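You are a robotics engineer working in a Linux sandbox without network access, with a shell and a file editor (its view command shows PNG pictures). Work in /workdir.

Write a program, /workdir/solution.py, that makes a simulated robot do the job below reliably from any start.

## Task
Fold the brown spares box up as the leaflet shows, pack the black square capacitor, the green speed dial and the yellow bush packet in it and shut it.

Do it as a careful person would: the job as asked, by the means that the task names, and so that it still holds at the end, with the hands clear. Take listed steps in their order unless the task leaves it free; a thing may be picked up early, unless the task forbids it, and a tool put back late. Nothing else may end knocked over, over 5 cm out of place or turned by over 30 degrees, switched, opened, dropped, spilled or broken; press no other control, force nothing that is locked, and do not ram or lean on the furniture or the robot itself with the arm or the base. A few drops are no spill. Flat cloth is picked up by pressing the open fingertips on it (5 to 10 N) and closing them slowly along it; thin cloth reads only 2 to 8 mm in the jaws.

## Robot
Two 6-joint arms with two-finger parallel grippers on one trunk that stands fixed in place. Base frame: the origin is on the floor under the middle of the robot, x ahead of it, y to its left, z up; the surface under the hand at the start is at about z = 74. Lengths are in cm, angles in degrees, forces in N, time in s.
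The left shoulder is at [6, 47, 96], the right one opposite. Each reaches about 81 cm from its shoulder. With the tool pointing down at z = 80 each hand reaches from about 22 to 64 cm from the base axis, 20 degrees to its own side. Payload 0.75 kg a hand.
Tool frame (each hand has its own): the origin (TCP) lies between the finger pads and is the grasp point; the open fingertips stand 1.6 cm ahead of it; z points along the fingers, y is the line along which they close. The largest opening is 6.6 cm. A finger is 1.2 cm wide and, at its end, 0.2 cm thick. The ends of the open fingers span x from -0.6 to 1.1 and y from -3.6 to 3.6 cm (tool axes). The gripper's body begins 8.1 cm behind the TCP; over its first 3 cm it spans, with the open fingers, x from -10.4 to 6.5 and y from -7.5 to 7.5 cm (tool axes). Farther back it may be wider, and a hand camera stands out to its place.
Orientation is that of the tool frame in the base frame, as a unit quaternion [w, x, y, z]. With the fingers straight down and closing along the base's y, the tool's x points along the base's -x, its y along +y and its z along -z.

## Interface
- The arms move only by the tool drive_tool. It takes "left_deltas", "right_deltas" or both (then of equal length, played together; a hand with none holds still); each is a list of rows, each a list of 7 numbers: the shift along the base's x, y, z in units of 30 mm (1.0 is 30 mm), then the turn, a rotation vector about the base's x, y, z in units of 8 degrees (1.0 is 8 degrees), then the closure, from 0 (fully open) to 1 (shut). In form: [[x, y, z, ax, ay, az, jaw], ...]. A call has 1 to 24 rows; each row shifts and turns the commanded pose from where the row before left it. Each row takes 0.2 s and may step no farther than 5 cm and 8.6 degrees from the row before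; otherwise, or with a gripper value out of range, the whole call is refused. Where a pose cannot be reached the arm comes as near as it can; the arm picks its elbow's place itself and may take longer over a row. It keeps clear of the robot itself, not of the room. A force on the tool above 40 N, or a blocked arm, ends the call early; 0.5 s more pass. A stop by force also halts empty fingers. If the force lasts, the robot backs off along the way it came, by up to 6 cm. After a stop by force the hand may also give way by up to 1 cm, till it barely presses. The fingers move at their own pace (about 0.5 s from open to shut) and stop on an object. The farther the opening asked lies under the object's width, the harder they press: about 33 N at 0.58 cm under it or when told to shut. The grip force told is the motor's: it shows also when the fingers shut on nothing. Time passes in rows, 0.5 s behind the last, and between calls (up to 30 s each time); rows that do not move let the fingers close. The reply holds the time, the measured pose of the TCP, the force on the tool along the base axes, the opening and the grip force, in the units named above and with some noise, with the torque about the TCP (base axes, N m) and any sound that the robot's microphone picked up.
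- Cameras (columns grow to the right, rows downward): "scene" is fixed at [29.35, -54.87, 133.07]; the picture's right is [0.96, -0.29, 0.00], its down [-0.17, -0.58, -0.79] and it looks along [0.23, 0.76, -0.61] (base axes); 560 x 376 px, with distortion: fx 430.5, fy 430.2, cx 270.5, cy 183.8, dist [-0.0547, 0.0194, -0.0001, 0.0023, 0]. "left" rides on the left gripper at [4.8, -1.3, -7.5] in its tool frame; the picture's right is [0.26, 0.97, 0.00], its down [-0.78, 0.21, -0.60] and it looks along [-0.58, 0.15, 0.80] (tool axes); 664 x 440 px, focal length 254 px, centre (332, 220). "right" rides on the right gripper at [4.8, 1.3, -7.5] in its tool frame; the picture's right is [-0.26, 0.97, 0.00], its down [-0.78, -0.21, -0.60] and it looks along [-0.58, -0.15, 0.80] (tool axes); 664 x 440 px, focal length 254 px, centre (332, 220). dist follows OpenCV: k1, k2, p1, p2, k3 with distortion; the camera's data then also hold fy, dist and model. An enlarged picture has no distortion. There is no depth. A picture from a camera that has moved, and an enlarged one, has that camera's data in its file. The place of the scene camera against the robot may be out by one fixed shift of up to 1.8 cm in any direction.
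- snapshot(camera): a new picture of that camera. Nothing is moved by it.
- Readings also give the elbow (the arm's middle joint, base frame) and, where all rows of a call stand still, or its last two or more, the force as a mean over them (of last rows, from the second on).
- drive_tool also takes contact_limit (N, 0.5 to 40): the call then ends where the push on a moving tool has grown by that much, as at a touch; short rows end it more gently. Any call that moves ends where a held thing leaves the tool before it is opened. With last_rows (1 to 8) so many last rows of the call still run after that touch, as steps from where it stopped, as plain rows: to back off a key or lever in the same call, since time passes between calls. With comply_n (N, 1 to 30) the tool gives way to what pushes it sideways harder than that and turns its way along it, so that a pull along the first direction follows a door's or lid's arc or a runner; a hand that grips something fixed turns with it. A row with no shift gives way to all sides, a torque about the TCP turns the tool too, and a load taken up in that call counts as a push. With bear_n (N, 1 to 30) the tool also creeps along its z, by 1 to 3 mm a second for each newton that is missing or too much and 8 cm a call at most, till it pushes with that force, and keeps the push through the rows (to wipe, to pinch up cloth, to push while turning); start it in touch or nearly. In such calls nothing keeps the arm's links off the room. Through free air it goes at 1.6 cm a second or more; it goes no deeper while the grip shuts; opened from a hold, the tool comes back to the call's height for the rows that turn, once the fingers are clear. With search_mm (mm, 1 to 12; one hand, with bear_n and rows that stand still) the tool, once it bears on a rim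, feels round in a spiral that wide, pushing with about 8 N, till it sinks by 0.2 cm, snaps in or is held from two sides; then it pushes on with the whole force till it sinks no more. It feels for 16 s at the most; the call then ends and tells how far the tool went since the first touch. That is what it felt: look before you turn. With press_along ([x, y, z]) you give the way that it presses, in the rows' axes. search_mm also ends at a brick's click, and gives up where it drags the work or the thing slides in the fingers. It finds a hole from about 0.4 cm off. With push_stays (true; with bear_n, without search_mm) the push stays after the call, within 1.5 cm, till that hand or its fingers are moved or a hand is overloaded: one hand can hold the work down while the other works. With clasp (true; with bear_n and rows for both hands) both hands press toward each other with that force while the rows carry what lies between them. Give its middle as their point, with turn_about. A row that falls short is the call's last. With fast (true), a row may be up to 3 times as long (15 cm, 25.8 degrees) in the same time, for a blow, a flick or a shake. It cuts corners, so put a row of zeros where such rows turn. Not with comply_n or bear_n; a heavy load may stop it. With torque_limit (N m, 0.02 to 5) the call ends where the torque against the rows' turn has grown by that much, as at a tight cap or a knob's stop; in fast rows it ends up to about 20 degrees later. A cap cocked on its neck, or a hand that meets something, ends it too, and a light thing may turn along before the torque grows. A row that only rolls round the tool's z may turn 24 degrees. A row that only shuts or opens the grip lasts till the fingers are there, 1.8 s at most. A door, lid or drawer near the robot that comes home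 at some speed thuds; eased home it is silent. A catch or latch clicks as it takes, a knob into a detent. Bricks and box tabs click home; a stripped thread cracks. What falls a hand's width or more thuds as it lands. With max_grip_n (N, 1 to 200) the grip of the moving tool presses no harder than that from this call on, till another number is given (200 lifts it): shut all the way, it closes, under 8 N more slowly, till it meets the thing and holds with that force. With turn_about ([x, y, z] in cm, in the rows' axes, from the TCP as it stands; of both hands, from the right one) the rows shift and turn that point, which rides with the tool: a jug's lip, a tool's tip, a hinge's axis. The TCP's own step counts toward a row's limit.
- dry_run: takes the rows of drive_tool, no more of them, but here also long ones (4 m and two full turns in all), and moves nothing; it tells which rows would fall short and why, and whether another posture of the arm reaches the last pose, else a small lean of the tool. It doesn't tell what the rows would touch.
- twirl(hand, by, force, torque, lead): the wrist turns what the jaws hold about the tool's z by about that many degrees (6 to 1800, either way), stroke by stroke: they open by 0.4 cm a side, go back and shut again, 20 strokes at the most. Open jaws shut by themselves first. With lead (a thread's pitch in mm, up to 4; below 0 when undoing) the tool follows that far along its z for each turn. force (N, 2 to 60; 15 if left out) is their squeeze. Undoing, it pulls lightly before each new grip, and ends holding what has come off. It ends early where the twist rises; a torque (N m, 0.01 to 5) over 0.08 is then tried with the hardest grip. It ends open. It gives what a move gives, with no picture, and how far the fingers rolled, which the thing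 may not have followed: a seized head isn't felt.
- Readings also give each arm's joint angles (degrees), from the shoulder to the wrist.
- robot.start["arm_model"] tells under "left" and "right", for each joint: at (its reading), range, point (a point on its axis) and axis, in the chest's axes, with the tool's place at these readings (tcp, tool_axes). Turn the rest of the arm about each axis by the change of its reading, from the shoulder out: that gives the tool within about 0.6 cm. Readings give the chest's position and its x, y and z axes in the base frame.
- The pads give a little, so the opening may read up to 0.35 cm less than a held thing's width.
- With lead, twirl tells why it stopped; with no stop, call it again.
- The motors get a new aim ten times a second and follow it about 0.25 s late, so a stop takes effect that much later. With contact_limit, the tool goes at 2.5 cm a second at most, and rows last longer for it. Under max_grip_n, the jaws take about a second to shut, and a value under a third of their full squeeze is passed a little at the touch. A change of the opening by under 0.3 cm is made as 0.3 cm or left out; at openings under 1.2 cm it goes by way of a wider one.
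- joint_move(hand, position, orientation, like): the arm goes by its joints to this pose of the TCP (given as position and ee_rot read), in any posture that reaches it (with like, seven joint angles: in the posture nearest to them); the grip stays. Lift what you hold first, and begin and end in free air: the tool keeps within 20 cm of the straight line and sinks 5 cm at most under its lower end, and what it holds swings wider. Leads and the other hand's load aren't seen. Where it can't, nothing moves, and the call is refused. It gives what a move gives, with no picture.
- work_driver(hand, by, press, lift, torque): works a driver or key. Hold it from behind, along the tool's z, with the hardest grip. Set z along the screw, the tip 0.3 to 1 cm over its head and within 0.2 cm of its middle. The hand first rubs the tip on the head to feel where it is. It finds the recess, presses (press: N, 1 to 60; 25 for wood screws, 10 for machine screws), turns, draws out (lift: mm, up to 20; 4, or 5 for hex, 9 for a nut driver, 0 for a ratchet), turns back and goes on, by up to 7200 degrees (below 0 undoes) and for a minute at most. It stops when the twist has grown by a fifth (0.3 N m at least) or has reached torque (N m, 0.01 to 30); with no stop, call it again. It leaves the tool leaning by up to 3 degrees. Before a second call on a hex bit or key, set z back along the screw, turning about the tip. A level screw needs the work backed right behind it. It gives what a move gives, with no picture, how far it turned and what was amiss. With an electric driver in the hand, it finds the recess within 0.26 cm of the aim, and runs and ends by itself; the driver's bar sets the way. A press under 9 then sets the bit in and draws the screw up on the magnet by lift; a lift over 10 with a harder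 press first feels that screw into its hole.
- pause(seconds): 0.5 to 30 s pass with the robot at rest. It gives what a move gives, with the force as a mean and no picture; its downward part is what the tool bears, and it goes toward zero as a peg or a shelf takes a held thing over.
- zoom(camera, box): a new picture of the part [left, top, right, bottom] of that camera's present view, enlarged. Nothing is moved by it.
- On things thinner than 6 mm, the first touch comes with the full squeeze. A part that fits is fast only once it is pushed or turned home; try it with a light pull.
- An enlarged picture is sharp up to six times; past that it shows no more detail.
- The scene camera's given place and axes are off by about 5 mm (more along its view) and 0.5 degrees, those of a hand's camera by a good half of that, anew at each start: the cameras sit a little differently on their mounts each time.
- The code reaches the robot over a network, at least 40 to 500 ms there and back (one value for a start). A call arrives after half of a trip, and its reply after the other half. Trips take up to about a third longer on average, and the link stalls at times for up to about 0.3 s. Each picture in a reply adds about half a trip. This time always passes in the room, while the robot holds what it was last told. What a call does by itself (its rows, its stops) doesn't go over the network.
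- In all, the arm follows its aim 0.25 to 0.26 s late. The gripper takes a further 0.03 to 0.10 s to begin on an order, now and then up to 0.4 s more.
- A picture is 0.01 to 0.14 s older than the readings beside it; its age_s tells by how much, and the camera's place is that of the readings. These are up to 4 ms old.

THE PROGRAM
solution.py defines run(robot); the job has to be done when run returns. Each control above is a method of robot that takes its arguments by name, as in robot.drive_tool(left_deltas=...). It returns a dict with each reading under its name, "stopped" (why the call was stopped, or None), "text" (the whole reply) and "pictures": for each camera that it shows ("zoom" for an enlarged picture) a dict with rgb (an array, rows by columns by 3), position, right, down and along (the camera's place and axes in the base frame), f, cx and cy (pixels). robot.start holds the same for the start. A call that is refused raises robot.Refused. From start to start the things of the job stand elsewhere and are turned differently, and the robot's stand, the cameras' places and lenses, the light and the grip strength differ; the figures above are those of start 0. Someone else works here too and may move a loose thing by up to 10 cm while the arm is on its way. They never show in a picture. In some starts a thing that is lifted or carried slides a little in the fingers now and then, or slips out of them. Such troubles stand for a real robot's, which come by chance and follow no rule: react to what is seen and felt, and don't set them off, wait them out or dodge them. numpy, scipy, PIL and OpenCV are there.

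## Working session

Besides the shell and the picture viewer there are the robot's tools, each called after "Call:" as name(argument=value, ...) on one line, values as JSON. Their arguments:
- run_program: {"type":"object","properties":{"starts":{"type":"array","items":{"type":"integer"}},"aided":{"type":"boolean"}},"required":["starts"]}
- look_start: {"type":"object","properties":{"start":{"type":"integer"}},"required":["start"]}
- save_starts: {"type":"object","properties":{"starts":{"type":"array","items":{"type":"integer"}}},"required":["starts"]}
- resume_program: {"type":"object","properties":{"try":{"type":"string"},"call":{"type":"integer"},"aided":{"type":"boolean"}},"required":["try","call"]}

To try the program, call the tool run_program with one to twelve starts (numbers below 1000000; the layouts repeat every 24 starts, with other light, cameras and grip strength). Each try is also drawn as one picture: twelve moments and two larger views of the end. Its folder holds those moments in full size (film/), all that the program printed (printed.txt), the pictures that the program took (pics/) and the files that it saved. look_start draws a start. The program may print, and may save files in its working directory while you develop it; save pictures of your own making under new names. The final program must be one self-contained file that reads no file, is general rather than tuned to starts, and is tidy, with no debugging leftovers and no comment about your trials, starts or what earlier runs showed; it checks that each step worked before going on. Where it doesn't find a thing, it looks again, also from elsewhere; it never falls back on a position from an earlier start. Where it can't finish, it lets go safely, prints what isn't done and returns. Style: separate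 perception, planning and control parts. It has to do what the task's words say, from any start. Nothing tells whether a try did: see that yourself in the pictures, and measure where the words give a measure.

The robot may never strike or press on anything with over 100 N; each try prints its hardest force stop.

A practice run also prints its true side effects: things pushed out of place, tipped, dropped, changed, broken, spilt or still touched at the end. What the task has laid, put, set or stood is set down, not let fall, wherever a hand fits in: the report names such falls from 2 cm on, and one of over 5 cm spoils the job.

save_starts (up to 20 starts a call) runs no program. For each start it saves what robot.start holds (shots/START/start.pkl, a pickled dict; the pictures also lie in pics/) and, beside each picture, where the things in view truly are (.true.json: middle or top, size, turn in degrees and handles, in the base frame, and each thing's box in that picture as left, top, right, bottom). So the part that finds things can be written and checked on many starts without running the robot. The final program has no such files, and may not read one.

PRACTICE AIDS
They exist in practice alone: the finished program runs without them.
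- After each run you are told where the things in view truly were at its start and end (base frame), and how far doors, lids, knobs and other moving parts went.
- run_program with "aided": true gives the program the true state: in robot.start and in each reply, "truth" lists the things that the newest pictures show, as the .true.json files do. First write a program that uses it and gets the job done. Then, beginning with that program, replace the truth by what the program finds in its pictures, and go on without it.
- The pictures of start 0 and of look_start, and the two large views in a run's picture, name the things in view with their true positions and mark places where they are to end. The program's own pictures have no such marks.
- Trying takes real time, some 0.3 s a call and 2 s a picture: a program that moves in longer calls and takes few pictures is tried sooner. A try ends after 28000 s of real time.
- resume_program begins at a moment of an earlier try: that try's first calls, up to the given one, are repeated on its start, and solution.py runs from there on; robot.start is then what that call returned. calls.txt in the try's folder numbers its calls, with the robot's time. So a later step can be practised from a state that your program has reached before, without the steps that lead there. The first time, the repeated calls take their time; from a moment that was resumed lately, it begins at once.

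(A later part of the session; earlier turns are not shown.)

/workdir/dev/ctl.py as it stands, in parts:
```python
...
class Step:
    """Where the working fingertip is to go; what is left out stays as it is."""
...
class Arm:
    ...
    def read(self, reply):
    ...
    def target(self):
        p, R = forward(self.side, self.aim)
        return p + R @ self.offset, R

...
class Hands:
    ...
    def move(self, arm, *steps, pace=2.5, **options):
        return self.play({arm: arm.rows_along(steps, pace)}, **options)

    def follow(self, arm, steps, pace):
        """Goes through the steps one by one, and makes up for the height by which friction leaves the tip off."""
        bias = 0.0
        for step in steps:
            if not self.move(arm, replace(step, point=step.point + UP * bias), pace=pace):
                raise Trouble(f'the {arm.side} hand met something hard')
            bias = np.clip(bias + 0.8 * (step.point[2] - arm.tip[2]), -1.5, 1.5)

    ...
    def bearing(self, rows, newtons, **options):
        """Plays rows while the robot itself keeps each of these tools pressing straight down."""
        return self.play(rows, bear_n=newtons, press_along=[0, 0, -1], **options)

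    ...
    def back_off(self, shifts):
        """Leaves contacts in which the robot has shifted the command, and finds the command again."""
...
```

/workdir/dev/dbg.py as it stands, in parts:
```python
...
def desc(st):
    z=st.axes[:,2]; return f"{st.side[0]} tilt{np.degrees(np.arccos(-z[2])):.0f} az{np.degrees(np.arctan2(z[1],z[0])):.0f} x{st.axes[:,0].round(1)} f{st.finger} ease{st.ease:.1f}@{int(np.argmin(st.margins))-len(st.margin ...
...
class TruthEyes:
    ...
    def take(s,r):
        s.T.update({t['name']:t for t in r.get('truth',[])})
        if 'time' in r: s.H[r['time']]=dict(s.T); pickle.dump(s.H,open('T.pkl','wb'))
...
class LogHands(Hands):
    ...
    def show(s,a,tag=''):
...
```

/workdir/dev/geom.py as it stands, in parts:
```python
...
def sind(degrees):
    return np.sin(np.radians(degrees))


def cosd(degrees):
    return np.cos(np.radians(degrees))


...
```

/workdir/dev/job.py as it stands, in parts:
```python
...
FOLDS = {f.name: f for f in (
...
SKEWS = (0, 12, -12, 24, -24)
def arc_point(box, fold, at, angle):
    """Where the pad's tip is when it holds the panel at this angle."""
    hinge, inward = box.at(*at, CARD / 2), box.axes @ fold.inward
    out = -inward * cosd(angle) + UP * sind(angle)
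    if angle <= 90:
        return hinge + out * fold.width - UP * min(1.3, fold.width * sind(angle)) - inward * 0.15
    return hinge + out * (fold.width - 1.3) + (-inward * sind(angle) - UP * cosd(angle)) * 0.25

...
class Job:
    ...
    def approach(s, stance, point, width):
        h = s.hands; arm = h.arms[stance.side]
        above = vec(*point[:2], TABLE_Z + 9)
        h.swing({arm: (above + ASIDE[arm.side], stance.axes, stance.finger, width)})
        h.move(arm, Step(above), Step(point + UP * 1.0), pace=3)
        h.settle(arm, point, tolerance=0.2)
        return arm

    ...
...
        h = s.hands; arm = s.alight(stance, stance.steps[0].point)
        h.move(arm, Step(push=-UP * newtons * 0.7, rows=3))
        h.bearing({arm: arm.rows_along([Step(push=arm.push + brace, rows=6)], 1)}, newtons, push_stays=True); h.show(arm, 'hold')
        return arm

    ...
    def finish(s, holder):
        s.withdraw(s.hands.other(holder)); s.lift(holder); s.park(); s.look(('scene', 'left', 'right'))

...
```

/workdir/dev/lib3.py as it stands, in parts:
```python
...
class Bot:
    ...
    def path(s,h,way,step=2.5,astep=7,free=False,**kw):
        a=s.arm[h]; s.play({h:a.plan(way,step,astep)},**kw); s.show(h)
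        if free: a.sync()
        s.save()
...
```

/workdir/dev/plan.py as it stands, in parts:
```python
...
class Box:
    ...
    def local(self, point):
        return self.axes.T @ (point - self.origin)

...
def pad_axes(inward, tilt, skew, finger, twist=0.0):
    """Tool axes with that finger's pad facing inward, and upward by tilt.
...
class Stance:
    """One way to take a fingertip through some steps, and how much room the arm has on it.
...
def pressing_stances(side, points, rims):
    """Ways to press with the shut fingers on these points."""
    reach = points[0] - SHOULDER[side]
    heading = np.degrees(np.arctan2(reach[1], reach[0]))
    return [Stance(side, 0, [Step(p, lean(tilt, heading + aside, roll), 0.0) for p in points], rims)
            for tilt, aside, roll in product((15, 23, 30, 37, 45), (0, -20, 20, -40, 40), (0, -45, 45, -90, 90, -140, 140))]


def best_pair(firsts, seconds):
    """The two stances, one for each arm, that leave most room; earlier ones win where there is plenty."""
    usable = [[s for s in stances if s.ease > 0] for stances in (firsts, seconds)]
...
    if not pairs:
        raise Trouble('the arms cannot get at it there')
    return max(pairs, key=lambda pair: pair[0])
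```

```bash
cd /workdir/dev; cat plan.py dbg.py; cat L C
```

```text
from itertools import product
from scipy.spatial.distance import cdist
from ctl import *

# ---------------------------------------------------------------- planning

PLATFORM_X, PLATFORM_Z = 19.5, 85.0      # the robot's own body, with the room that it wants


class Box:
    """Where the box lies and how far each crease is folded."""

    def __init__(self, x, y, yaw, angles=None):
        self.origin, self.yaw, self.axes = vec(x, y, TABLE_Z), yaw, turn(UP, yaw)
        self.angles = dict.fromkeys(PANELS, 0.0) | (angles or {})

    def at(self, x, y, z=0.0):
        return self.origin + self.axes @ vec(x, y, z)

    def local(self, point):
        return self.axes.T @ (point - self.origin)

    def rims(self, without=()):
        """Points along the edges of all that stands up from the table."""
        points = [vec(0, 0, -50)[None]]
        for name, (R, t) in panel_poses(self.angles).items():
            corners = np.array([R @ vec(x, y, CARD / 2) + t for x, y in PANELS[name][3]])
            if name not in without and corners[:, 2].max() > 1.0:
                points += [np.linspace(a, b, int(np.linalg.norm(b - a)) + 2)
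                           for a, b in zip(corners, np.roll(corners, -1, 0))]
        return np.vstack(points) @ self.axes.T + self.origin


def lean(tilt, heading, roll=0.0):
    """Tool axes with the fingers tilted from the vertical toward a heading."""
    out = vec(cosd(heading), sind(heading), 0)
    return frame(out * sind(tilt) - UP * cosd(tilt), np.cross(UP, out)) @ turn(UP, roll)


def pad_axes(inward, tilt, skew, finger, twist=0.0):
    """Tool axes with that finger's pad facing inward, and upward by tilt.

    The tool leans sideways by skew; twist brings the lower corner of the fingertip to the fore."""
    across = np.cross(UP, inward)
    normal = inward * cosd(tilt) + UP * sind(tilt) + across * np.sign(skew) * np.tan(np.radians(twist))
    down = inward * sind(tilt) - UP * cosd(tilt)
    return frame(down * cosd(skew) + across * sind(skew), -finger * normal)


def gripper_balls(side, width):
    """The gripper, but for its fingertips, as balls (x, y, z, radius) in the tool frame."""
    balls = [(0.1, s * (width / 2 + 0.7 * r), z, r) for s in (1, -1) for z, r in ((-4, 1.2), (-7, 1.8))]
    balls += [(-0.3, y, -9.8, 2.2) for y in (-5.5, -2.75, 0, 2.75, 5.5)]
    balls += [(0, 0, z, 3.5) for z in (-13, -16.5, -20)]
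    balls += [(-8, 0, -11.7, 2.9), (-4.5, 0, -12.5, 2.3), (4.8, -1.3 if side == 'left' else 1.3, -8.3, 2.0)]
    return np.array(balls)


class Stance:
    """One way to take a fingertip through some steps, and how much room the arm has on it.

    ease is the scarcest of its margins, as a share of what is wanted."""

    def __init__(self, side, finger, steps, rims):
        self.side, self.finger, self.steps, self.axes = side, finger, steps, steps[0].axes
        margins, balls = [], []
        for step in steps[:-1:max(1, len(steps) // 4)] + steps[-1:]:
            position = step.point - step.axes @ fingertip(finger, step.width)
            q = inverse(side, position, step.axes)
            if q is None:
                self.ease = -np.inf
                return
            elbow, wrist = chain(side, q)[3][2:4]
            own = gripper_balls(side, step.width)
            own[:, :3] = own[:, :3] @ step.axes.T + position
            balls += [own, np.c_[np.linspace(wrist, elbow, 7)[1:], np.full(6, 3.2)]]
            margins += [(60.3 - np.linalg.norm(wrist - SHOULDER[side])) / 2.5, (JOINT_HIGH[1] - q[1]) / 8,
                        (175 - np.abs(q[[3, 5]]).max()) / 15, q[4] / 15]
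        self.balls = np.vstack(balls)
        centres, radii = self.balls[:, :3], self.balls[:, 3]
        beyond = np.maximum(centres[:, [0, 2]] - (PLATFORM_X, PLATFORM_Z), 0)
        margins += [(np.linalg.norm(beyond, axis=1) - radii).min() + 0.5,
                    (centres[:, 2] - radii - TABLE_Z).min() / 2.5,
                    (cdist(centres, rims).min(1) - radii).min() / 2]
        self.margins = margins
        self.ease = min(margins)

    def gap(self, other):
        return (cdist(self.balls[:, :3], other.balls[:, :3]) - self.balls[:, 3:] - other.balls[:, 3]).min()


def pressing_stances(side, points, rims):
    """Ways to press with the shut fingers on these points."""
    reach = points[0] - SHOULDER[side]
    heading = np.degrees(np.arctan2(reach[1], reach[0]))
    return [Stance(side, 0, [Step(p, lean(tilt, heading + aside, roll), 0.0) for p in points], rims)
            for tilt, aside, roll in product((15, 23, 30, 37, 45), (0, -20, 20, -40, 40), (0, -45, 45, -90, 90, -140, 140))]


def best_pair(firsts, seconds):
    """The two stances, one for each arm, that leave most room; earlier ones win where there is plenty."""
    usable = [[s for s in stances if s.ease > 0] for stances in (firsts, seconds)]
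    pairs = [(min(a.ease, b.ease, (a.gap(b) - 1.5) / 3, 1.3), a, b) for a, b in product(*usable)]
    if not pairs:
        raise Trouble('the arms cannot get at it there')
    return max(pairs, key=lambda pair: pair[0])
from plan import *
import lib0
from lib0 import log,tstr
NAME={'left side':'near side','right side':'far side','left front ear':'near front ear','right front ear':'far front ear','left back ear':'near back ear','right back ear':'far back ear','front wall':'front','wall top':'top','inner wall':'inner','back wall':'back','lid':'lid','lid flap':'flap','left lid wing':'near wing','right lid wing':'far wing'}
def _repr(s): return f"box({s.origin[0]:.1f},{s.origin[1]:.1f},{s.yaw:.0f}) "+' '.join(f"{''.join(w[0] for w in k.split()) if ' ' in k else k}={v:.0f}" for k,v in s.angles.items() if abs(v)>1)
Box.__repr__=_repr
def desc(st):
    z=st.axes[:,2]; return f"{st.side[0]} tilt{np.degrees(np.arccos(-z[2])):.0f} az{np.degrees(np.arctan2(z[1],z[0])):.0f} x{st.axes[:,0].round(1)} f{st.finger} ease{st.ease:.1f}@{int(np.argmin(st.margins))-len(st.margins)}"
import pickle,os,glob
class TruthEyes:
    def __init__(s,robot,prev=None):
        s.robot=robot; s.T={}; s.H={}; s.known={}
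        if prev and os.path.exists(f'/workdir/runs/{prev}/T.pkl'):
            s.H={t:v for t,v in pickle.load(open(f'/workdir/runs/{prev}/T.pkl','rb')).items() if t<=robot.start['time']+0.01}
            s.T=dict(s.H[max(s.H)])
        s.take(robot.start)
    def seed(s,name,angle): s.T['brown spares box '+{v:k for k,v in NAME.items()}[name]]={'now':angle}
    def take(s,r):
        s.T.update({t['name']:t for t in r.get('truth',[])})
        if 'time' in r: s.H[r['time']]=dict(s.T); pickle.dump(s.H,open('T.pkl','wb'))
    def look(s,cams=('scene',)):
        for c in cams: s.take(s.robot.snapshot(camera=c))
        return s.box()
    def box(s):
        b=s.T['brown spares box']
        return Box(*b['centre'][:2],b['yaw'],{NAME[n[17:]]:t['now'] for n,t in s.T.items() if n[17:] in NAME})
class LogHands(Hands):
    verbose=False; box=None; trace=None
    def play(s,rows,**o):
        try: ok=super().play(rows,**o)
        finally:
            ex=[l for l in s.reply['text'].split('\n') if not l.startswith(('left_','right_','time','chest','truth','stops so','left j','right j'))]
            if ex and not('contact_limit' in o and 'limit at 40' not in ex[0]): log('TXT',s.reply['time'],[e[:200] for e in ex])
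        if s.trace is not None:
            a=list(rows)[0]; s.trace.append('(%.1f,%.1f)['%tuple(s.box.local(a.tip)[1:])+s.changes()+']')
        if s.verbose:
            for a in rows: s.show(a)
        return ok
    def show(s,a,tag=''):
        b=s.box; log(tag,a.side[0],s.reply['time'],b.local(a.tip).round(2),'F',(b.axes.T@a.force).round(0),'w%.1f'%a.opening,'|',s.changes())
    last={}
    def changes(s):
        w=tstr(s.reply).replace(', ',',').split(); now=dict(x.split('=') for x in w if '=' in x); pose=' '.join(x for x in w if '=' not in x)
        o=[f'{k}={v}' for k,v in now.items() if s.last.get(k)!=v]+([pose.replace(',74.1]',']').replace(',74.2]',']').replace(' t0','')] if pose!=s.last.get('pose') else [])
        s.last.update(now,pose=pose); return ' '.join(o)
#!/bin/bash
# L [n] : logs of the last n runs
cd /workdir; for d in $(ls -d runs/*|tail -${1:-1}); do echo "## $d"; cut -c1-${2:-220} $d/log.txt; grep -A12 Traceback $d/printed.txt | tail -4; done
#!/bin/bash
# C run time : calls near that time
grep -n "" /workdir/runs/$1/calls.txt | awk -v t=$2 '{l=$0; if (match(l,/[0-9.]+ s/)) {v=substr(l,RSTART,RLENGTH-2)+0; if (v>t-2 && v<t+2) print substr(l,index(l,":")+1)}}'
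```

```bash
cd /workdir/dev; cat job.py
```

```text
from dbg import *

PARK = {'left': (vec(34, 30, 100), lean(10, -35)), 'right': (vec(34, -16, 100), lean(10, 45))}
ASIDE = {'left': vec(0, 9, 7), 'right': vec(0, -9, 7)}
OTHER = {'left': 'right', 'right': 'left'}

@dataclass
class Fold:
    """A panel that is lifted off the table and folded over. Places are in the box frame."""
    name: str
    inward: np.ndarray
    width: float
    pry_at: tuple
    crease_at: tuple
    hold_at: tuple
    worker: str
    tilts: tuple
    limit: float

FOLDS = {f.name: f for f in (
    Fold('far side', -X, 5.25, (HALF, -2), (HALF, 5), ((-5, -5), (-5, -2), (-3, -3)), 'left', (12,), 139),
    Fold('near side', X, 5.25, (-HALF, -2), (-HALF, 5), ((5, -5), (5, -2), (5, 0), (3, -3)), 'left', (10,), 137),
    Fold('inner', Y, 5.15, (0, -13.8), (0, -13.8), ((0, 4), (0, 2)), 'right', (20,), 60),
    Fold('far wing', -X, 4.42, (WING_X, 20), (WING_X, 24), ((-5.5, 16.5),), 'left', (12,), 170),
    Fold('near wing', X, 4.42, (-WING_X, 20), (-WING_X, 23), ((2, 16.5),), 'left', (10, 20), 170),
    Fold('flap', -Y, 4.49, (-1, FLAP_Y), (3, FLAP_Y), ((-3, 16.5),), 'left', (25,), 170),
)}
SKEWS = (0, 12, -12, 24, -24)

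def arc_point(box, fold, at, angle):
    """Where the pad's tip is when it holds the panel at this angle."""
    hinge, inward = box.at(*at, CARD / 2), box.axes @ fold.inward
    out = -inward * cosd(angle) + UP * sind(angle)
    if angle <= 90:
        return hinge + out * fold.width - UP * min(1.3, fold.width * sind(angle)) - inward * 0.15
    return hinge + out * (fold.width - 1.3) + (-inward * sind(angle) - UP * cosd(angle)) * 0.25

def plan_fold(box, fold):
    inward = box.axes @ fold.inward
    path = [arc_point(box, fold, fold.pry_at, 0) - inward * 1.2, arc_point(box, fold, fold.pry_at, 70),
            arc_point(box, fold, fold.crease_at, 30) - inward * 1.5, arc_point(box, fold, fold.crease_at, fold.limit)]
    rims = box.rims([n for n in PANELS if fold.name in (n, PANELS[n][0])])
    workers = [Stance(fold.worker, finger, [Step(p, pad_axes(inward, tilt, skew, finger, 15), OPEN) for p in path], rims)
               for tilt, skew, finger in product(fold.tilts, SKEWS[1:], (1, -1))]
    return best_pair(workers, [st for p in fold.hold_at for st in pressing_stances(OTHER[fold.worker], [box.at(*p, CARD)], box.rims())])

def ear_point(box, name, angle, lever=4.4):
    """Where a fingertip is when it holds the ear at this angle from outside."""
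    s, e = (1 if 'far' in name else -1), (1 if 'back' in name else -1)
    wall = box.angles[PANELS[name][0]]
    hinge = vec(s * (HALF + 1.6 * cosd(wall)), e * EAR_Y, 1.7)
    flat, inward = Y * e, vec(-s * sind(wall), 0, cosd(wall))
    along, outside = flat * cosd(angle) + inward * sind(angle), flat * sind(angle) - inward * cosd(angle)
    x, y, _ = hinge + along * lever + outside * (0.15 + 0.7 * abs(sind(angle)))
    return box.at(x, y, np.interp(angle, (60, 150), (2.3, 1.7)))

def plan_ear(box, name):
    s = 1 if 'far' in name else -1
    side, e = ('left', 1) if 'back' in name else ('right', -1)
    rims, inward = box.rims([name]), -s * box.axes @ X
    path = [ear_point(box, name, -40, 5.5), ear_point(box, name, 90), ear_point(box, name, 130)]
    workers = [Stance(side, finger, [Step(p, pad_axes(inward, 10, skew * s * e, finger), 3.5) for p in path], rims)
               for skew, finger in product((20, 28, 12), (1, -1))]
    holders = [st for x, y in ((2, 3), (2, 11), (4, -3)) for st in pressing_stances(OTHER[side], [box.at(-s * x, -e * y, CARD)], rims)]
    return best_pair(workers, holders)

# The leading fingertip's way: y from the foot of the front wall, z, the tool's tilt, the opening.
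RAISE = ((-12.5, 0.8, 38, 0), (-9.5, 0.8, 38, 0), (-7.3, 1.0, 38, 0), (-6.5, 2.2, 38, 0), (-5.4, 3.2, 36, 0), (-4.0, 3.7, 34, 0),
         (-2.4, 4.3, 31, 0), (-1.0, 4.5, 28, 0))
ROLL = ((-0.4, 7.2, 28, 1.5), (1.2, 7.3, 26, 3.0), (2.8, 6.9, 24, 3.9), (3.7, 5.7, 20, 4.3), (3.4, 4.2, 14, 3.8), (2.5, 3.0, 7, 2.8),
        (1.4, 2.3, 0, 1.7))

def plan_roll(box):
    rims = box.rims(['front', 'top', 'inner'])
    inward = box.axes @ Y
    workers = []
    for x, skew, finger in product((-1.0,), SKEWS, (1, -1)):
        steps = [Step(box.at(x, y - HALF, z), pad_axes(inward, tilt, skew, -finger), width) for y, z, tilt, width in RAISE + ROLL]
        workers.append(Stance('right', finger, steps, rims))
    return best_pair(workers, [st for x in (0, 3) for st in pressing_stances('left', [box.at(x, 4, CARD)], rims)])

class Job:
    N = 12
    def __init__(s, robot, prev=None):
        s.robot = robot; s.hands = LogHands(robot); s.eyes = TruthEyes(robot, prev); s.look()
        s.left, s.right = s.hands.left, s.hands.right

    def look(s, cams=('scene',)):
        s.eyes.take(s.hands.reply); s.box = s.hands.box = s.eyes.look(cams); log('LOOK', s.hands.reply['time'], s.box)

    def park(s, *arms):
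        s.hands.swing({a: (*PARK[a.side], 0, OPEN) for a in arms or (s.left, s.right)})

    def approach(s, stance, point, width):
        h = s.hands; arm = h.arms[stance.side]
        above = vec(*point[:2], TABLE_Z + 9)
        h.swing({arm: (above + ASIDE[arm.side], stance.axes, stance.finger, width)})
        h.move(arm, Step(above), Step(point + UP * 1.0), pace=3)
        h.settle(arm, point, tolerance=0.2)
        return arm

    def alight(s, stance, point):
        h = s.hands
        arm = s.approach(stance, point + UP * 0.9, stance.steps[0].width)
        h.move(arm, Step(point + UP * 0.3, rows=3))
        h.land(arm, 3)
        return arm

    def hold(s, stance, brace=ZERO, newtons=23):
        h = s.hands; arm = s.alight(stance, stance.steps[0].point)
        h.move(arm, Step(push=-UP * newtons * 0.7, rows=3))
        h.bearing({arm: arm.rows_along([Step(push=arm.push + brace, rows=6)], 1)}, newtons, push_stays=True); h.show(arm, 'hold')
        return arm

    def withdraw(s, *arms):
        above = {a: vec(*a.tip[:2], max(a.tip[2], TABLE_Z + 9)) for a in arms}
        s.hands.play({a: a.rows_along([Step(p), Step(p + ASIDE[a.side])], 3) for a, p in above.items()})

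    def lift(s, *arms):
        s.hands.back_off({a: UP * 4 for a in arms})
        s.withdraw(*arms)

    def finish(s, holder):
        s.withdraw(s.hands.other(holder)); s.lift(holder); s.park(); s.look(('scene', 'left', 'right'))

    def shift_box(s, x, y, yaw):
        h, box = s.hands, s.box
        spots = {s.right: (0, -2 if box.angles['inner'] > 5 else -11.5, CARD), s.left: (0, 19, CARD)}
        goal = Box(x, y, box.yaw + np.clip(yaw - box.yaw, -28, 28), box.angles)
        options = [pressing_stances(arm.side, [box.at(*p), goal.at(*p)], box.rims()) for arm, p in spots.items()]
        sc, *stances = best_pair(*[[o for o in op if o.ease > 1.0][:12] or op for op in options]); log('shift', round(sc, 2), *map(desc, stances))
        for stance in stances:
            s.alight(stance, stance.steps[0].point)
        N = 14
        h.bearing({a: a.rows_along([Step(push=-UP * N * 0.6, rows=6)], 1) for a in spots}, N)
        ends = {arm: goal.at(*box.local(arm.tip)) for arm in spots}
        for _ in range(4):
            lag = {a: (end - a.tip) * vec(1, 1, 0) for a, end in ends.items()}
            most = max(map(np.linalg.norm, lag.values()))
            if most < 0.6: break
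            h.bearing({a: a.rows_along([Step(a.target[0] + v * 0.1, push=(0.5 * v / most - 0.6 * UP) * N, rows=4), Step(a.target[0] + v, rows=int(most / 0.4) + 2)], 1) for a, v in lag.items()}, N)
        h.bearing({a: a.rows_along([Step(push=-UP * N * 0.6, rows=3)], 1) for a in spots}, N)
        s.lift(*spots)

    def place(s, x, y, yaw=0):
        for _ in range(4):
            if np.linalg.norm(s.box.origin[:2] - (x, y)) < 1.3 and abs(s.box.yaw - yaw) < 4: return
            s.shift_box(x, y, yaw); s.park(); s.look()

    def pry(s, fold, stance, N=None):
        h, box = s.hands, s.box; N = N or s.N
        hinge, inward = box.at(*fold.pry_at), box.axes @ fold.inward
        arm = s.alight(stance, hinge - inward * (fold.width + 1.2))
        for i in range(6):
            before = arm.tip
            h.bearing({arm: arm.rows_along([Step(arm.target[0] + inward * 0.7, rows=3)], 1)}, 2)
            if i and (arm.tip - before) @ inward < 0.25: break
        h.show(arm, 'edge%d' % i)
        for i in range(3):
            missing = N + 2 + arm.force @ inward
            if missing < 2: break
            h.bearing({arm: arm.rows_along([Step(push=arm.push + inward * missing * 0.8, rows=4)], 1)}, 2)
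        h.show(arm, 'load%d' % i)
        floor, o, angle = arm.tip[2], [], 0
        for k in range(12):
            out = -inward * cosd(angle) + UP * sind(angle)
            ahead = inward * sind(angle + 5) + UP * cosd(angle + 5)
            before = arm.tip
            h.play({arm: arm.rows_along([Step(arm.target[0] + ahead * 0.7, rows=4)], 1)}, bear_n=N, press_along=list(map(float, -out)))
            angle = np.degrees(np.arcsin(np.clip((arm.tip[2] - floor) / fold.width, 0, 1)))
            o.append(f"{angle:.0f}/{(arm.tip - before) @ -out:.1f}/{arm.force @ out:.0f}")
            if angle > 45 or (arm.tip - before) @ -out > 1.2: break
        log(*o); h.show(arm, 'top')
        h.back_off({arm: -inward * 4 + UP})

    def crease(s, fold, stance, dwell):
        h, box = s.hands, s.box; arm = h.arms[stance.side]
        inward = box.axes @ fold.inward
        tip = lambda a: arc_point(box, fold, fold.crease_at, a)
        angle = max(box.angles[fold.name], 28)
        start = tip(angle) - inward * 1.5
        if arm.tip[2] > TABLE_Z + 12: s.approach(stance, start, OPEN)
        else:
            h.move(arm, Step(vec(*arm.tip[:2], TABLE_Z + 7)), Step(vec(*start[:2], TABLE_Z + 7)))
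            h.settle(arm, start)
        def step(a):
            return Step(tip(a), push=(inward * sind(a) + UP * cosd(a)) * np.interp(a, (angle, 170), (1, 8)))
        h.move(arm, *[step(a) for a in np.arange(angle + 5, fold.limit, 7)], step(fold.limit), pace=0.7); h.show(arm, 'arc')
        if dwell: log(tstr(s.robot.pause(seconds=dwell)))
        h.move(arm, *[step(a) for a in np.arange(fold.limit - 10, 85, -10)], Step(tip(80) - inward * 1.5, push=ZERO), pace=1)
        h.back_off({arm: UP * 4}); s.eyes.seed(fold.name, 0.62 * fold.limit); s.eyes.take(h.reply)

    def fold(s, name, dwell=0):
        fold = FOLDS[name]
        sc, worker, holder = plan_fold(s.box, fold); log(name, round(sc, 2), desc(worker), desc(holder))
        arm = s.hold(holder, -6 * s.box.axes @ fold.inward)
        s.look()
        for _ in range(3):
            if s.box.angles[name] < (8 if name == 'inner' else 18):
                s.pry(fold, worker); s.look(('scene', worker.side))
        if s.box.angles[name] > 18 and name != 'inner':
            dwell is None or s.crease(fold, worker, dwell)
        s.finish(arm)

    def ear(s, name, reach=130, dwell=0, pinch=None):
        h, box = s.hands, s.box
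        sc, worker, holder = plan_ear(s.box, name); log(name, round(sc, 2), desc(worker), desc(holder))
        held = s.hold(holder, newtons=14)
        at = lambda *a: ear_point(box, name, *a)
        arm = s.approach(worker, at(-40, 5.5), OPEN); s.robot.snapshot(camera=worker.side)
        h.trace = []
        h.follow(arm, [Step(at(b), width=np.interp(b, (0, 50), (OPEN, 3.5))) for b in np.linspace(0, reach, reach // 17 + 1)], 0.6); log(*h.trace); h.trace = None
        if dwell: s.robot.pause(seconds=dwell)
        h.move(arm, *[Step(at(b)) for b in np.arange(reach - 15, 29, -15)], Step(at(20, 5)), pace=1); h.show(arm, 'back')
        if 'front' in name and 'near' in name:
            sgn = 1 if 'far' in name else -1
            h.follow(arm, [Step(box.at(sgn * x, y, z), width=w) for x, y, z, w in ((12, -12, 4, 0), (12, -7, 4, 0), (9.5, -6.5, 4, 0), (8.3, -6.5, 4, 0))], 1); h.show(arm, 'nudge')
            h.move(arm, Step(box.at(sgn * 11.5, -6.5, 4)), pace=1); h.show(arm, 'back')
        if pinch:
            arm.finger = -arm.finger
            h.move(arm, Step(at(30, 4.8), width=OPEN), pace=1)
            h.move(arm, *[Step(at(b, 4)) for b in range(45, 136, 15)], pace=0.6); h.show(arm, 'second')
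            h.move(arm, Step(at(150, 4), width=5), Step(at(170, 3.8), width=pinch, rows=6), Step(rows=3), pace=0.6); h.show(arm, 'pinch')
            h.move(arm, Step(at(150, 4), width=5, rows=3), *[Step(at(b, 4), width=OPEN) for b in range(135, 59, -15)], pace=1); h.show(arm, 'back')
        arm.resync(); s.eyes.take(h.reply)
        s.finish(held)

    def roll(s):
        h, box = s.hands, s.box; inward = box.axes @ Y
        sc, worker, holder = plan_roll(s.box); log('roll', round(sc, 2), desc(worker), desc(holder))
        held = s.hold(holder, newtons=22)
        steps = worker.steps
        arm = s.alight(worker, vec(*steps[0].point[:2], TABLE_Z))
        fix = UP * (arm.tip[2] - TABLE_Z); h.show(arm, 'landed')
        h.back_off({arm: UP * 1.2})
        h.trace = []
        h.follow(arm, [replace(st, point=st.point + fix) for st in steps[1:len(RAISE)]], 0.5); log(*h.trace); h.trace = None
        for _ in range(3):
            before = arm.tip
            h.play({arm: [arm.row()] * 6}, bear_n=9, press_along=list(map(float, inward))); h.show(arm, 'up')
            if (arm.tip - before) @ inward < 0.1: break
        fix = fix + inward * (box.local(arm.tip)[1] + HALF + 0.35); log('fix', fix)
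        arm.aim = arm.joints.copy(); arm.command = arm.joints + arm.lead
        h.trace = []
        h.follow(arm, [replace(st, point=st.point + fix) for st in steps[len(RAISE):]], 0.5); log(*h.trace); h.trace = None
        h.show(arm, 'rolled')
        h.move(arm, Step(arm.target[0] - inward * 0.5, width=0.6, rows=3)); h.show(arm, 'squeeze')
        h.bearing({arm: [arm.row()] * 8}, 10); h.show(arm, 'down')
        h.move(arm, Step(arm.target[0] + inward * 1.5, width=3.6, rows=3)); h.show(arm, 'open')
        h.back_off({arm: UP * 5})
        s.finish(held)
```

Call:
resume_program(try="044_start20", call=346, aided=true)

```text
start 20: the program crashed; ended at 819 s after 102 calls; force stops 0; side effects: parcel is still touched; picture: runs/045_start20/film.png
truly, at the start (base frame, cm): brown spares box middle [32.2, 10.9, 74.1], turned -4.0 degrees; black square capacitor middle [59.7, 26.1, 74.9], turned -129.0 degrees; brown spares box inside top [32.2, 11.0, 74.3], turned -4.0 degrees; green speed dial middle [59.6, 6.0, 74.9], turned 142.0 degrees; yellow bush packet middle [53.8, 14.3, 74.9], turned 174.0 degrees; brown spares box inner wall middle [31.0, -5.8, 74.1], turned to -0.0 degrees (shut 90.0, open 0.0); brown spares box wall top middle [31.2, -2.9, 74.1], turned to -0.0 degrees (shut 90.0, open 0.0); brown spares box front wall middle [31.4, 0.1, 74.1], turned to -0.0 degrees (shut 90.0, open 0.0); brown spares box right front ear middle [42.2, -0.7, 74.1], turned to -0.0 degrees (shut 90.0, open 0.0); brown spares box left front ear middle [20.7, 1.0, 74.1], turned to -0.0 degrees (shut 90.0, open 0.0); brown spares box right side middle [43.0, 10.1, 74.1], turned to -0.0 degrees (shut 90.0, open 0.0); brown spares box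 right lid wing middle [43.6, 31.5, 74.1], turned to 0.0 degrees (shut 90.0, open 0.0); brown spares box lid middle [33.8, 31.9, 74.1], turned to 0.0 degrees (shut 90.0, open 0.0); small folded blue t-shirt middle [40.0, -32.0, 77.1], turned -89.0 degrees; brown spares box right back ear middle [43.8, 20.8, 74.1], turned to 0.0 degrees (shut 90.0, open 0.0); brown spares box back wall middle [33.0, 21.7, 74.1], turned to -0.0 degrees (shut 90.0, open 0.0)
truly, at the end (base frame, cm): brown spares box middle [39.1, 9.6, 74.1], turned 10.0 degrees; black square capacitor middle [59.7, 26.1, 74.9], turned -129.0 degrees; brown spares box inside top [39.1, 9.7, 74.3], turned 10.0 degrees; green speed dial middle [59.6, 6.0, 74.9], turned 142.0 degrees; yellow bush packet middle [54.3, 14.3, 74.9], turned 178.0 degrees; brown spares box back wall middle [37.3, 20.2, 74.2], turned to 0.0 degrees (shut 90.0, open 0.0); brown spares box left back ear middle [31.7, 16.1, 77.6], turned to 91.9 degrees (shut 90.0, open 0.0); brown spares box right back ear middle [43.9, 18.0, 77.5], turned to 95.9 degrees (shut 90.0, open 0.0); brown spares box left side middle [30.3, 8.0, 76.7], turned to 71.2 degrees (shut 90.0, open 0.0); brown spares box left front ear middle [34.3, -0.2, 77.6], turned to 70.5 degrees (shut 90.0, open 0.0); brown spares box right side middle [47.9, 11.1, 76.7], turned to 73.7 degrees (shut 90.0, open 0.0); brown spares box front wall middle [41.0, -1.1, 74.2], turned to 0.1 degrees (shut 90.0, open 0.0); brown spares box right front ear middle [46.9, 1.8, 77.4], turned to 66.1 degrees (shut 90.0, open 0.0); brown spares box wall top middle [41.5, -4.0, 74.2], turned to -0.5 degrees (shut 90.0, open 0.0); brown spares box inner wall middle [41.8, -5.9, 76.3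], turned to 53.6 degrees (shut 90.0, open 0.0); brown spares box lid middle [35.5, 30.4, 74.2], turned to -0.0 degrees (shut 90.0, open 0.0)
truly, parts that move: brown spares box inner wall turns from 90 (shut) to 0 (open) degrees: -0 at the start, -0 to 103.1 on the way, 53.6 at the end; brown spares box wall top turns from 90 (shut) to 0 (open) degrees: -0 at the start, -0.5 to 14.7 on the way, -0.5 at the end; brown spares box front wall turns from 90 (shut) to 0 (open) degrees: -0 at the start, -0 to 12.6 on the way, 0.1 at the end; brown spares box right front ear turns from 90 (shut) to 0 (open) degrees: -0 at the start, -0.9 to 131.1 on the way, 66.1 at the end; brown spares box left front ear turns from 90 (shut) to 0 (open) degrees: -0 at the start, -0.9 to 139.2 on the way, 70.5 at the end; brown spares box right side turns from 90 (shut) to 0 (open) degrees: -0 at the start, -0 to 81.4 on the way, 73.7 at the end; brown spares box right lid wing turns from 90 (shut) to 0 (open) degrees: 0 at the start, 0 to 0.1 on the way, 0.1 at the end; brown spares box lid turns from 90 (shut) to 0 (open) degrees: 0 at the start, 0 to 0.1 on the way, -0 at the end
Traceback (most recent call last):
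  File "solution.py", line 7, in run
    j.roll()
    ~~~~~~^^
  File "/workdir/dev/job.py", line 245, in roll
    h.follow(arm, [replace(st, point=st.point + fix) for st in steps[len(RAISE):]], 0.5); log(*h.trace); h.trace = None
    ~~~~~~~~^^^^^^^^^^^^^^^^^^^^^^^^^^^^^^^^^^^^^^^^^^^^^^^^^^^^^^^^^^^^^^^^^^^^^^^^^^^^
  File "/workdir/dev/ctl.py", line 169, in follow
    if not self.move(arm, replace(step, point=step.point + UP * bias), pace=pace):
           ~~~~~~~~~^^^^^^^^^^^^^^^^^^^^^^^^^^^^^^^^^^^^^^^^^^^^^^^^^^^^^^^^^^^^^
  File "/workdir/dev/ctl.py", line 163, in move
    return self.play({arm: arm.rows_along(steps, pace)}, **options)
                           ~~~~~~~~~~~~~~^^^^^^^^^^^^^
  File "/workdir/dev/ctl.py", line 115, in rows_along
    q = self.solve(p0 + (p1 - p0) * share, rotation(spin * share) @ R0, self.offset)
  File "/workdir/dev/ctl.py", line 84, in solve
    raise Trouble(f'the {self.side} hand cannot reach {np.round(point, 1)}')
ctl.Trouble: the right hand cannot reach [37.2  8.2 77. ]
```

```bash
cd /workdir; dev/L 1 900; cat dev/lib0.py | head -70
```

```text
## runs/045_start20
LOOK 658.2 box(37.1,9.5,2) ns=84 nfe=71 nbe=96 fs=71 fbe=96
far front ear 1.02 r tilt30 az110 x[0.1 0.9 0.5] f1 ease1.0@-14 l tilt15 az-30 x[ 0.5  0.9 -0. ] f0 ease1.0@-1
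hold l 675.6 [-1.7   2.8   0.36] F [ 1. -1. 13.] w0.0 | LBE=92 LS=71 RBE=96 RS=71 LFE=71 RFE=-1 box[37.3,9.2] y3.0
(-12.5,1.6)[RFE=5 RS=73] (-12.7,2.1)[RFE=16 RS=78] (-12.4,2.3)[RFE=28 RS=80] (-11.6,2.6)[RFE=45 RS=81] (-10.4,2.8)[RFE=65 RS=80] (-9.1,2.1)[RFE=86] (-7.5,2.0)[RFE=109] (-6.3,1.8)[RFE=131 RS=77]
back r 699.4 [  7.45 -12.74   2.36] F [-4. -3.  1.] w3.5 | RFE=66 RS=74
LOOK 709.8 box(37.3,9.3,3) ns=71 nfe=71 nbe=92 fs=74 ffe=66 fbe=96
inner 1.3 r tilt23 az125 x[-0.9 -0.4  0.1] f-1 ease1.5@-2 l tilt15 az-49 x[-1.   0.  -0.2] f0 ease1.4@-1
hold l 726.2 [0.27 1.73 0.45] F [-5. 12. 26.] w0.0 | box[37.5,9.1] y3.0
LOOK 726.2 box(37.5,9.1,3) ns=71 nfe=71 nbe=92 fs=74 ffe=66 fbe=96
edge2 r 742.6 [  0.31 -19.55   0.08] F [ -7. -12.   7.] w6.6 | box[37.6,8.9] y3.0
load1 r 744.1 [  0.33 -19.53   0.08] F [ -6. -12.   4.] w6.6 | 
4/0.0/13 11/0.1/16 17/0.1/15 26/0.1/15 35/0.1/16 53/0.2/15
top r 753.2 [  1.82 -17.17   4.19] F [ -3. -12.   9.] w6.6 | IW=40 WT=11 box[38.0,9.3] y6.0
LOOK 755.0 box(38.0,9.3,6) inner=25 ns=71 nfe=71 nbe=92 fs=74 ffe=66 fbe=96
LOOK 763.2 box(38.1,9.1,6) inner=25 ns=71 nfe=70 nbe=92 fs=74 ffe=66 fbe=96
roll 0.91 r tilt40 az77 x[-1.   0.  -0.2] f1 ease0.9@-1 l tilt45 az-87 x[ 1.   0.1 -0. ] f0 ease0.9@-2
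hold l 782.0 [0.12 3.87 0.55] F [-5.  6. 24.] w0.0 | LFE=70 box[38.2,9.0] y6.0
landed r 791.3 [ -1.06 -20.16   0.68] F [-1.  2.  5.] w0.0 | IW=25 box[38.3,9.0] y6.0
(-18.9,1.3)[IW=21 box[38.4,9.1] y6.0] (-18.4,1.7)[IW=26 box[39.0,9.6] y9.0] (-16.0,3.5)[IW=53 WT=10 box[39.1,9.7] y10.0] (-14.4,3.9)[IW=60 FW=9] (-13.3,4.0)[IW=76 WT=13 FW=13] (-11.4,4.8)[IW=103 WT=12 FW=12] (-9.2,5.2)[IW=55]
up r 805.4 [-0.99 -7.05  5.08] F [-3. -4.  1.] w0.0 | IW=54
up r 807.3 [-0.89 -4.83  5.07] F [-3. -4.  1.] w0.0 | box[39.1,9.6] y10.0
up r 809.2 [-0.91 -2.56  5.06] F [-4. -5.  1.] w0.0 | 
fix [-0.62  5.9   0.68]
    h.follow(arm, [replace(st, point=st.point + fix) for st in steps[len(RAISE):]], 0.5); log(*h.trace); h.trace = None
    ~~~~~~~~^^^^^^^^^^^^^^^^^^^^^^^^^^^^^^^^^^^^^^^^^^^^^^^^^^^^^^^^^^^^^^^^^^^^^^^^^^^^
  File "/workdir/dev/ctl.py", line 169, in follow
    if not self.move(arm, replace(step, point=step.point + UP * bias), pace=pace):
import numpy as np, pickle, sys, os, time
from scipy.spatial.transform import Rotation as Rot
np.set_printoptions(precision=2,suppress=True,linewidth=200)
_log=None
def log(*a):
    global _log
    if _log is None: _log=open('log.txt','w')
    print(*a,file=_log,flush=True)
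def q2R(q): return Rot.from_quat([q[1],q[2],q[3],q[0]]).as_matrix()
def unit(v): v=np.asarray(v,float); return v/np.linalg.norm(v)
def frame(z,y):
    z=unit(z); y=np.asarray(y,float); y=unit(y-z*(y@z)); return np.column_stack([np.cross(y,z),y,z])
def rot(ax,deg): return Rot.from_rotvec(unit(ax)*np.radians(deg)).as_matrix()
SH={'left side':'LS','right side':'RS','left front ear':'LFE','right front ear':'RFE','left back ear':'LBE','right back ear':'RBE','front wall':'FW','wall top':'WT','inner wall':'IW','back wall':'BW','lid':'LID','lid flap':'FL','left lid wing':'LW','right lid wing':'RW'}
def tstr(r):
    o=[]
    for t in r.get('truth',[]):
        n=t['name']
        if n=='brown spares box': o.insert(0,f"box{t['centre']} y{t['yaw']} t{t['tilt']}")
        elif n[17:] in SH and abs(t['now'])>0.5: o.append(f"{SH[n[17:]]}={t['now']:.0f}")
    return ' '.join(o)
def boxframe(r):
    T={t['name']:t for t in r['truth']}
    b=T['brown spares box']; o=np.array(b['centre']); o[2]=74
    return o,rot([0,0,1],b['yaw'])
class Bot:
    def __init__(s,robot,prev=None):
        s.r=robot; s.last=robot.start; s.n=0
        s.cmd={h:(np.array(s.last[h+'_position']),q2R(s.last[h+'_ee_rot'])) for h in('left','right')}
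        s.jaw={h:max(0,1-s.last[h+'_width']/6.6) for h in('left','right')}
        s.hist={}
        if prev:
            H=pickle.load(open(f'/workdir/runs/{prev}/state.pkl','rb')); t=s.last['time']
            k=max(k for k in H if k<=t+0.01); s.hist={a:b for a,b in H.items() if a<=k}; s.cmd,s.jaw=dict(H[k][0]),dict(H[k][1])
    def save(s):
        s.hist[s.last['time']]=(dict(s.cmd),dict(s.jaw)); pickle.dump(s.hist,open('state.pkl','wb'))
    def pose(s,h): return np.array(s.last[h+'_position']),q2R(s.last[h+'_ee_rot'])
    def rows(s,h,p,R,jaw,step=2.5,astep=7,tip=(0,0,0)):
        p0,R0=s.cmd[h]; tip=np.array(tip,float)
        if R is None: R=R0
        a=p0+R0@tip
        if p is None: p=a
        d=np.asarray(p)-a; rv=Rot.from_matrix(R@R0.T).as_rotvec()
        n=int(max(1,np.ceil(np.linalg.norm(d)/step),np.ceil(np.degrees(np.linalg.norm(rv))/astep)))
        if jaw is not None: s.jaw[h]=jaw
        rows=[]; q=p0
        for i in range(1,n+1):
            Ri=Rot.from_rotvec(rv*i/n).as_matrix()@R0; qi=a+d*i/n-Ri@tip
            rows.append(list(map(float,[*((qi-q)/3),*(np.degrees(rv)/n/8),s.jaw[h]]))); q=qi
        s.cmd[h]=(q,R)
        return rows
    def go(s,h,p=None,R=None,jaw=None,step=2.5,astep=7,tip=(0,0,0),**kw):
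        rows=s.rows(h,p,R,jaw,step,astep,tip)
        for i in range(0,len(rows),24):
            s.last=s.r.drive_tool(**{h+'_deltas':rows[i:i+24]},**kw)
            if s.last['stopped']: log('STOP',s.last['stopped']); break
        s.save(); s.show(h,tip)
        return s.last
    def show(s,h,tip=(0,0,0)):
        pm,Rm=s.pose(h); pc,Rc=s.cmd[h]; tip=np.array(tip,float)
        log(h[0],'t',s.last['time'],'tip',pm+Rm@tip,'err',(pm+Rm@tip-pc-Rc@tip),np.degrees(Rot.from_matrix(Rm@Rc.T).as_rotvec()).round(1),'F',s.last[h+'_wrist_force'],'w',s.last[h+'_width'],'|',tstr(s.last), s.last.get('sound',''))
    def snap(s,c):
        r=s.r.snapshot(camera=c); log('  snap',c,tstr(r)); return r
```

View /workdir/runs/045_start20/film.png

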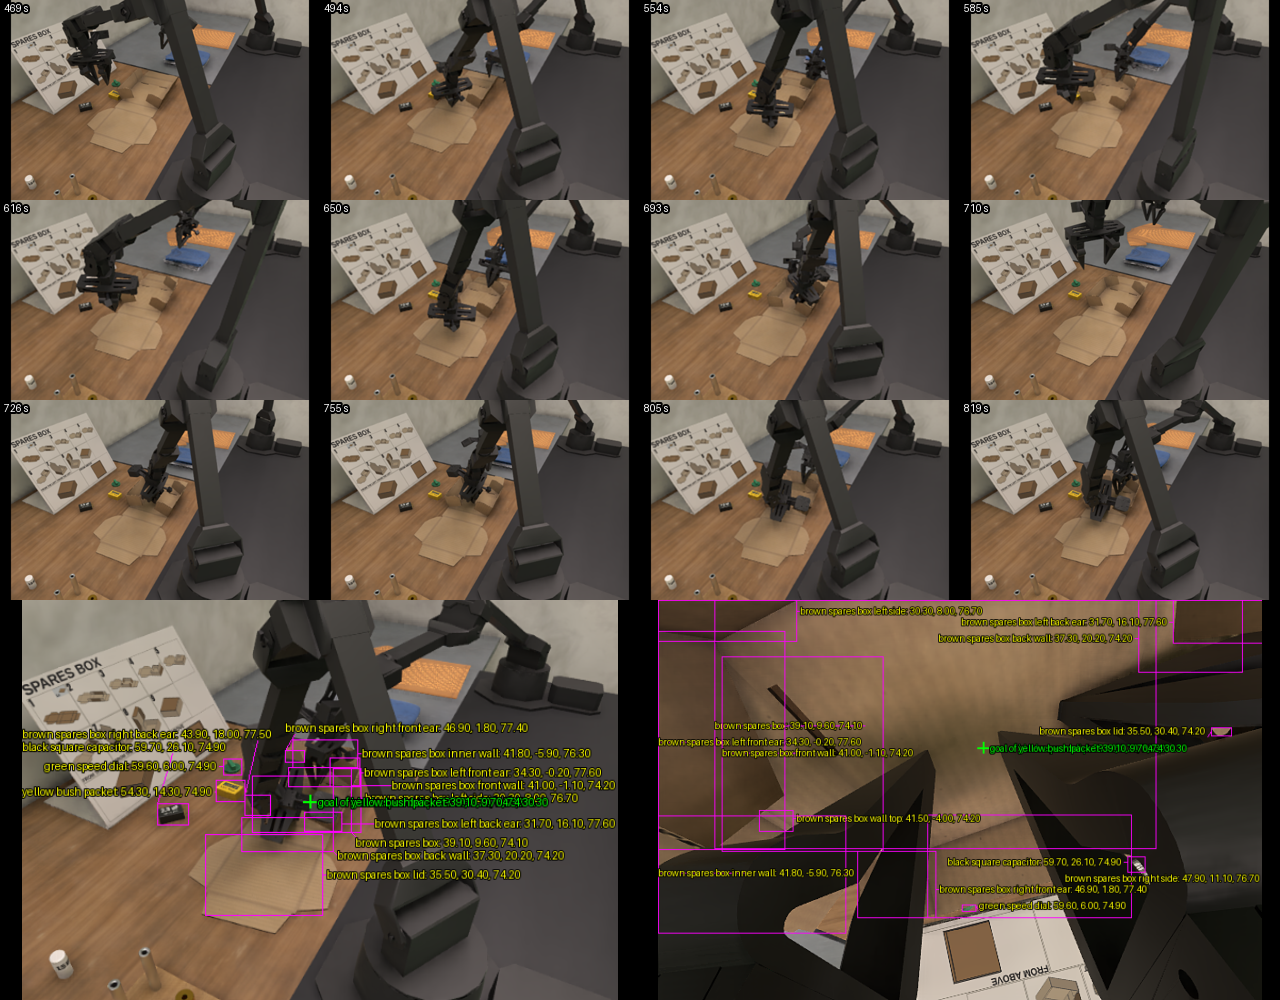

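```bash
cd /workdir
python - <<'E'
import re
s=open('/workdir/dev/job.py').read()
a=s.index("# The leading fingertip's way"); b=s.index("class Job:")
s=s[:a]+'''def pull_point(box, angle, tilt):
    """Where the fingertips are when they pinch the inner wall and the front wall stands at this angle."""
    along = lambda a: vec(0, -cosd(a), sind(a))
    strip = (angle + 90 - tilt) / 2
    return box.at(*(vec(0, -HALF, CARD / 2) + WALL * along(angle) + 0.67 * along(strip) + 3.0 * along(90 - tilt)))

# The leading fingertip's way: y from the foot of the front wall, z, the tool's tilt, the opening.
RAISE = ((-8.5, 3.6, 30, 0), (-5.5, 3.6, 30, 0), (-4.0, 3.7, 30, 0), (-2.4, 4.3, 30, 0), (-0.7, 4.5, 28, 0))
ROLL = ((-0.2, 7.2, 28, 1.5), (1.2, 7.3, 26, 3.0), (2.8, 6.9, 24, 3.9), (3.7, 5.7, 20, 4.3), (3.4, 4.2, 14, 3.8), (2.5, 3.0, 7, 2.8),
        (1.4, 2.3, 0, 1.7))

def plan_roll(box):
    rims = box.rims(['front', 'top', 'inner'])
    inward = box.axes @ Y
    workers = []
    for skew, finger in product(SKEWS, (1, -1)):
        steps = [Step(box.at(0, y - HALF, z), pad_axes(inward, tilt, skew, -finger), width) for y, z, tilt, width in RAISE + ROLL]
        workers.append(Stance('right', finger, steps, rims))
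    return best_pair(workers, [st for y in (2, 4) for st in pressing_stances('left', [box.at(0, y, CARD)], rims)])

def plan_pull(box):
    rims = box.rims(['front', 'top', 'inner'])
    inward, fold = box.axes @ Y, FOLDS['inner']
    angle = box.angles['inner']
    workers = []
    for skew, finger in product(SKEWS, (1, -1)):
        axes = lambda tilt: pad_axes(inward, tilt, skew, finger)
        steps = [Step(arc_point(box, fold, (0, -14.1), angle) - inward * 1.8, axes(15), OPEN)]
        steps += [Step(pull_point(box, a, tilt), axes(tilt), 0.0) for a, tilt in zip(range(0, 101, 10), np.linspace(15, 0, 11))]
        workers.append(Stance('right', finger, steps, rims))
    return best_pair(workers, [st for y in (-2, 0) for st in pressing_stances('left', [box.at(0, y, CARD)], rims)])

'''+s[b:]
a=s.index("    def roll(s):")
s=s[:a]+'''    def pull(s, dwell=10):
        h, box = s.hands, s.box; inward = box.axes @ Y
        sc, worker, holder = plan_pull(s.box); log('pull', round(sc, 2), desc(worker), desc(holder))
        held = s.hold(holder, newtons=22)
        steps = worker.steps; fold = FOLDS['inner']
        arm = s.approach(worker, steps[0].point, OPEN); s.robot.snapshot(camera='right')
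        h.trace = []
        h.follow(arm, [Step(arc_point(box, fold, (0, -14.1), a)) for a in np.arange(box.angles['inner'] + 10, 65, 15)] + [Step(steps[1].point)], 0.6)
        h.move(arm, Step(width=0.0, rows=10), Step(rows=3)); h.show(arm, 'pinched')
        h.follow(arm, steps[2:], 0.5); log(*h.trace); h.trace = None
        h.show(arm, 'pulled')
        s.robot.pause(seconds=dwell)
        h.move(arm, Step(width=2.0, rows=4), Step(arm.target[0] - inward * 3, width=OPEN), pace=0.6); h.show(arm, 'open')
        h.back_off({arm: UP * 4}); h.show(arm, 'off')
        s.eyes.take(h.reply)
        s.finish(held)

    def roll(s):
        h, box = s.hands, s.box; inward = box.axes @ Y
        sc, worker, holder = plan_roll(s.box); log('roll', round(sc, 2), desc(worker), desc(holder))
        held = s.hold(holder, newtons=22)
        steps = worker.steps
        arm = s.approach(worker, steps[0].point, 0.0); fix = ZERO
        h.trace = []
        h.follow(arm, steps[1:len(RAISE)], 0.5); log(*h.trace); h.trace = None
        h.show(arm, 'raised')
        h.trace = []
        h.follow(arm, [replace(st, point=st.point + fix) for st in steps[len(RAISE):]], 0.5); log(*h.trace); h.trace = None
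        h.show(arm, 'rolled')
        h.move(arm, Step(arm.target[0] - inward * 0.5, width=0.6, rows=3)); h.show(arm, 'squeeze')
        h.bearing({arm: [arm.row()] * 8}, 10); h.show(arm, 'down')
        h.move(arm, Step(arm.target[0] + inward * 1.5, width=3.6, rows=3)); h.show(arm, 'open')
        h.back_off({arm: UP * 5})
        s.finish(held)
'''
open('/workdir/dev/job.py','w').write(s)
E
dev/C 045_start20 763
cat > solution.py <<'E'
import sys; sys.path.insert(0,'/workdir/dev')
from job import *
def run(robot):
    j=Job(robot,'045_start20')
    j.pull()
    j.roll()
E
cd dev; python - <<'E'
from job import *
for b in (Box(38.1,9.1,6),Box(42,4,0),Box(40,4,0)):
    b.angles.update({'inner':25,'near side':75,'far side':75,'near front ear':70,'far front ear':70,'near back ear':92,'far back ear':92})
    for f in (plan_pull,plan_roll):
        sc,w,h=f(b); print(round(sc,2),desc(w),desc(h),b.local(h.steps[0].point).round(1),round(w.gap(h),1))
E
```

```text
414 761.3 s drive_tool
415 763.2 s drive_tool
416 763.4 s snapshot
417 763.8 s snapshot
418 764.1 s snapshot
0.81 r tilt19 az57 x[1.  0.  0.2] f1 ease1.5@-7 l tilt30 az-90 x[-1. -0. -0.] f0 ease0.8@-1 [0.  0.  0.3] 4.0
0.89 r tilt32 az73 x[-1.   0.  -0.2] f1 ease1.3@-1 l tilt45 az-87 x[ 1.   0.1 -0. ] f0 ease0.9@-1 [-0.   4.   0.3] 6.1
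0.9 r tilt28 az30 x[-0.9  0.1 -0.4] f-1 ease0.9@-20 l tilt30 az-90 x[-1.  0. -0.] f0 ease1.1@-1 [0.  0.  0.3] 4.2
0.91 r tilt30 az90 x[-1.  0.  0.] f1 ease1.5@-7 l tilt23 az-87 x[ 0.7 -0.7  0.3] f0 ease0.9@-1 [0.  4.  0.3] 4.8
0.86 r tilt28 az30 x[-0.9  0.1 -0.4] f-1 ease0.9@-20 l tilt30 az-92 x[-1.  0. -0.] f0 ease1.0@-1 [0.  0.  0.3] 4.2
0.87 r tilt30 az90 x[-1.  0.  0.] f1 ease1.6@-1 l tilt23 az-89 x[ 0.7 -0.7  0.3] f0 ease0.9@-1 [0.  4.  0.3] 4.7
```

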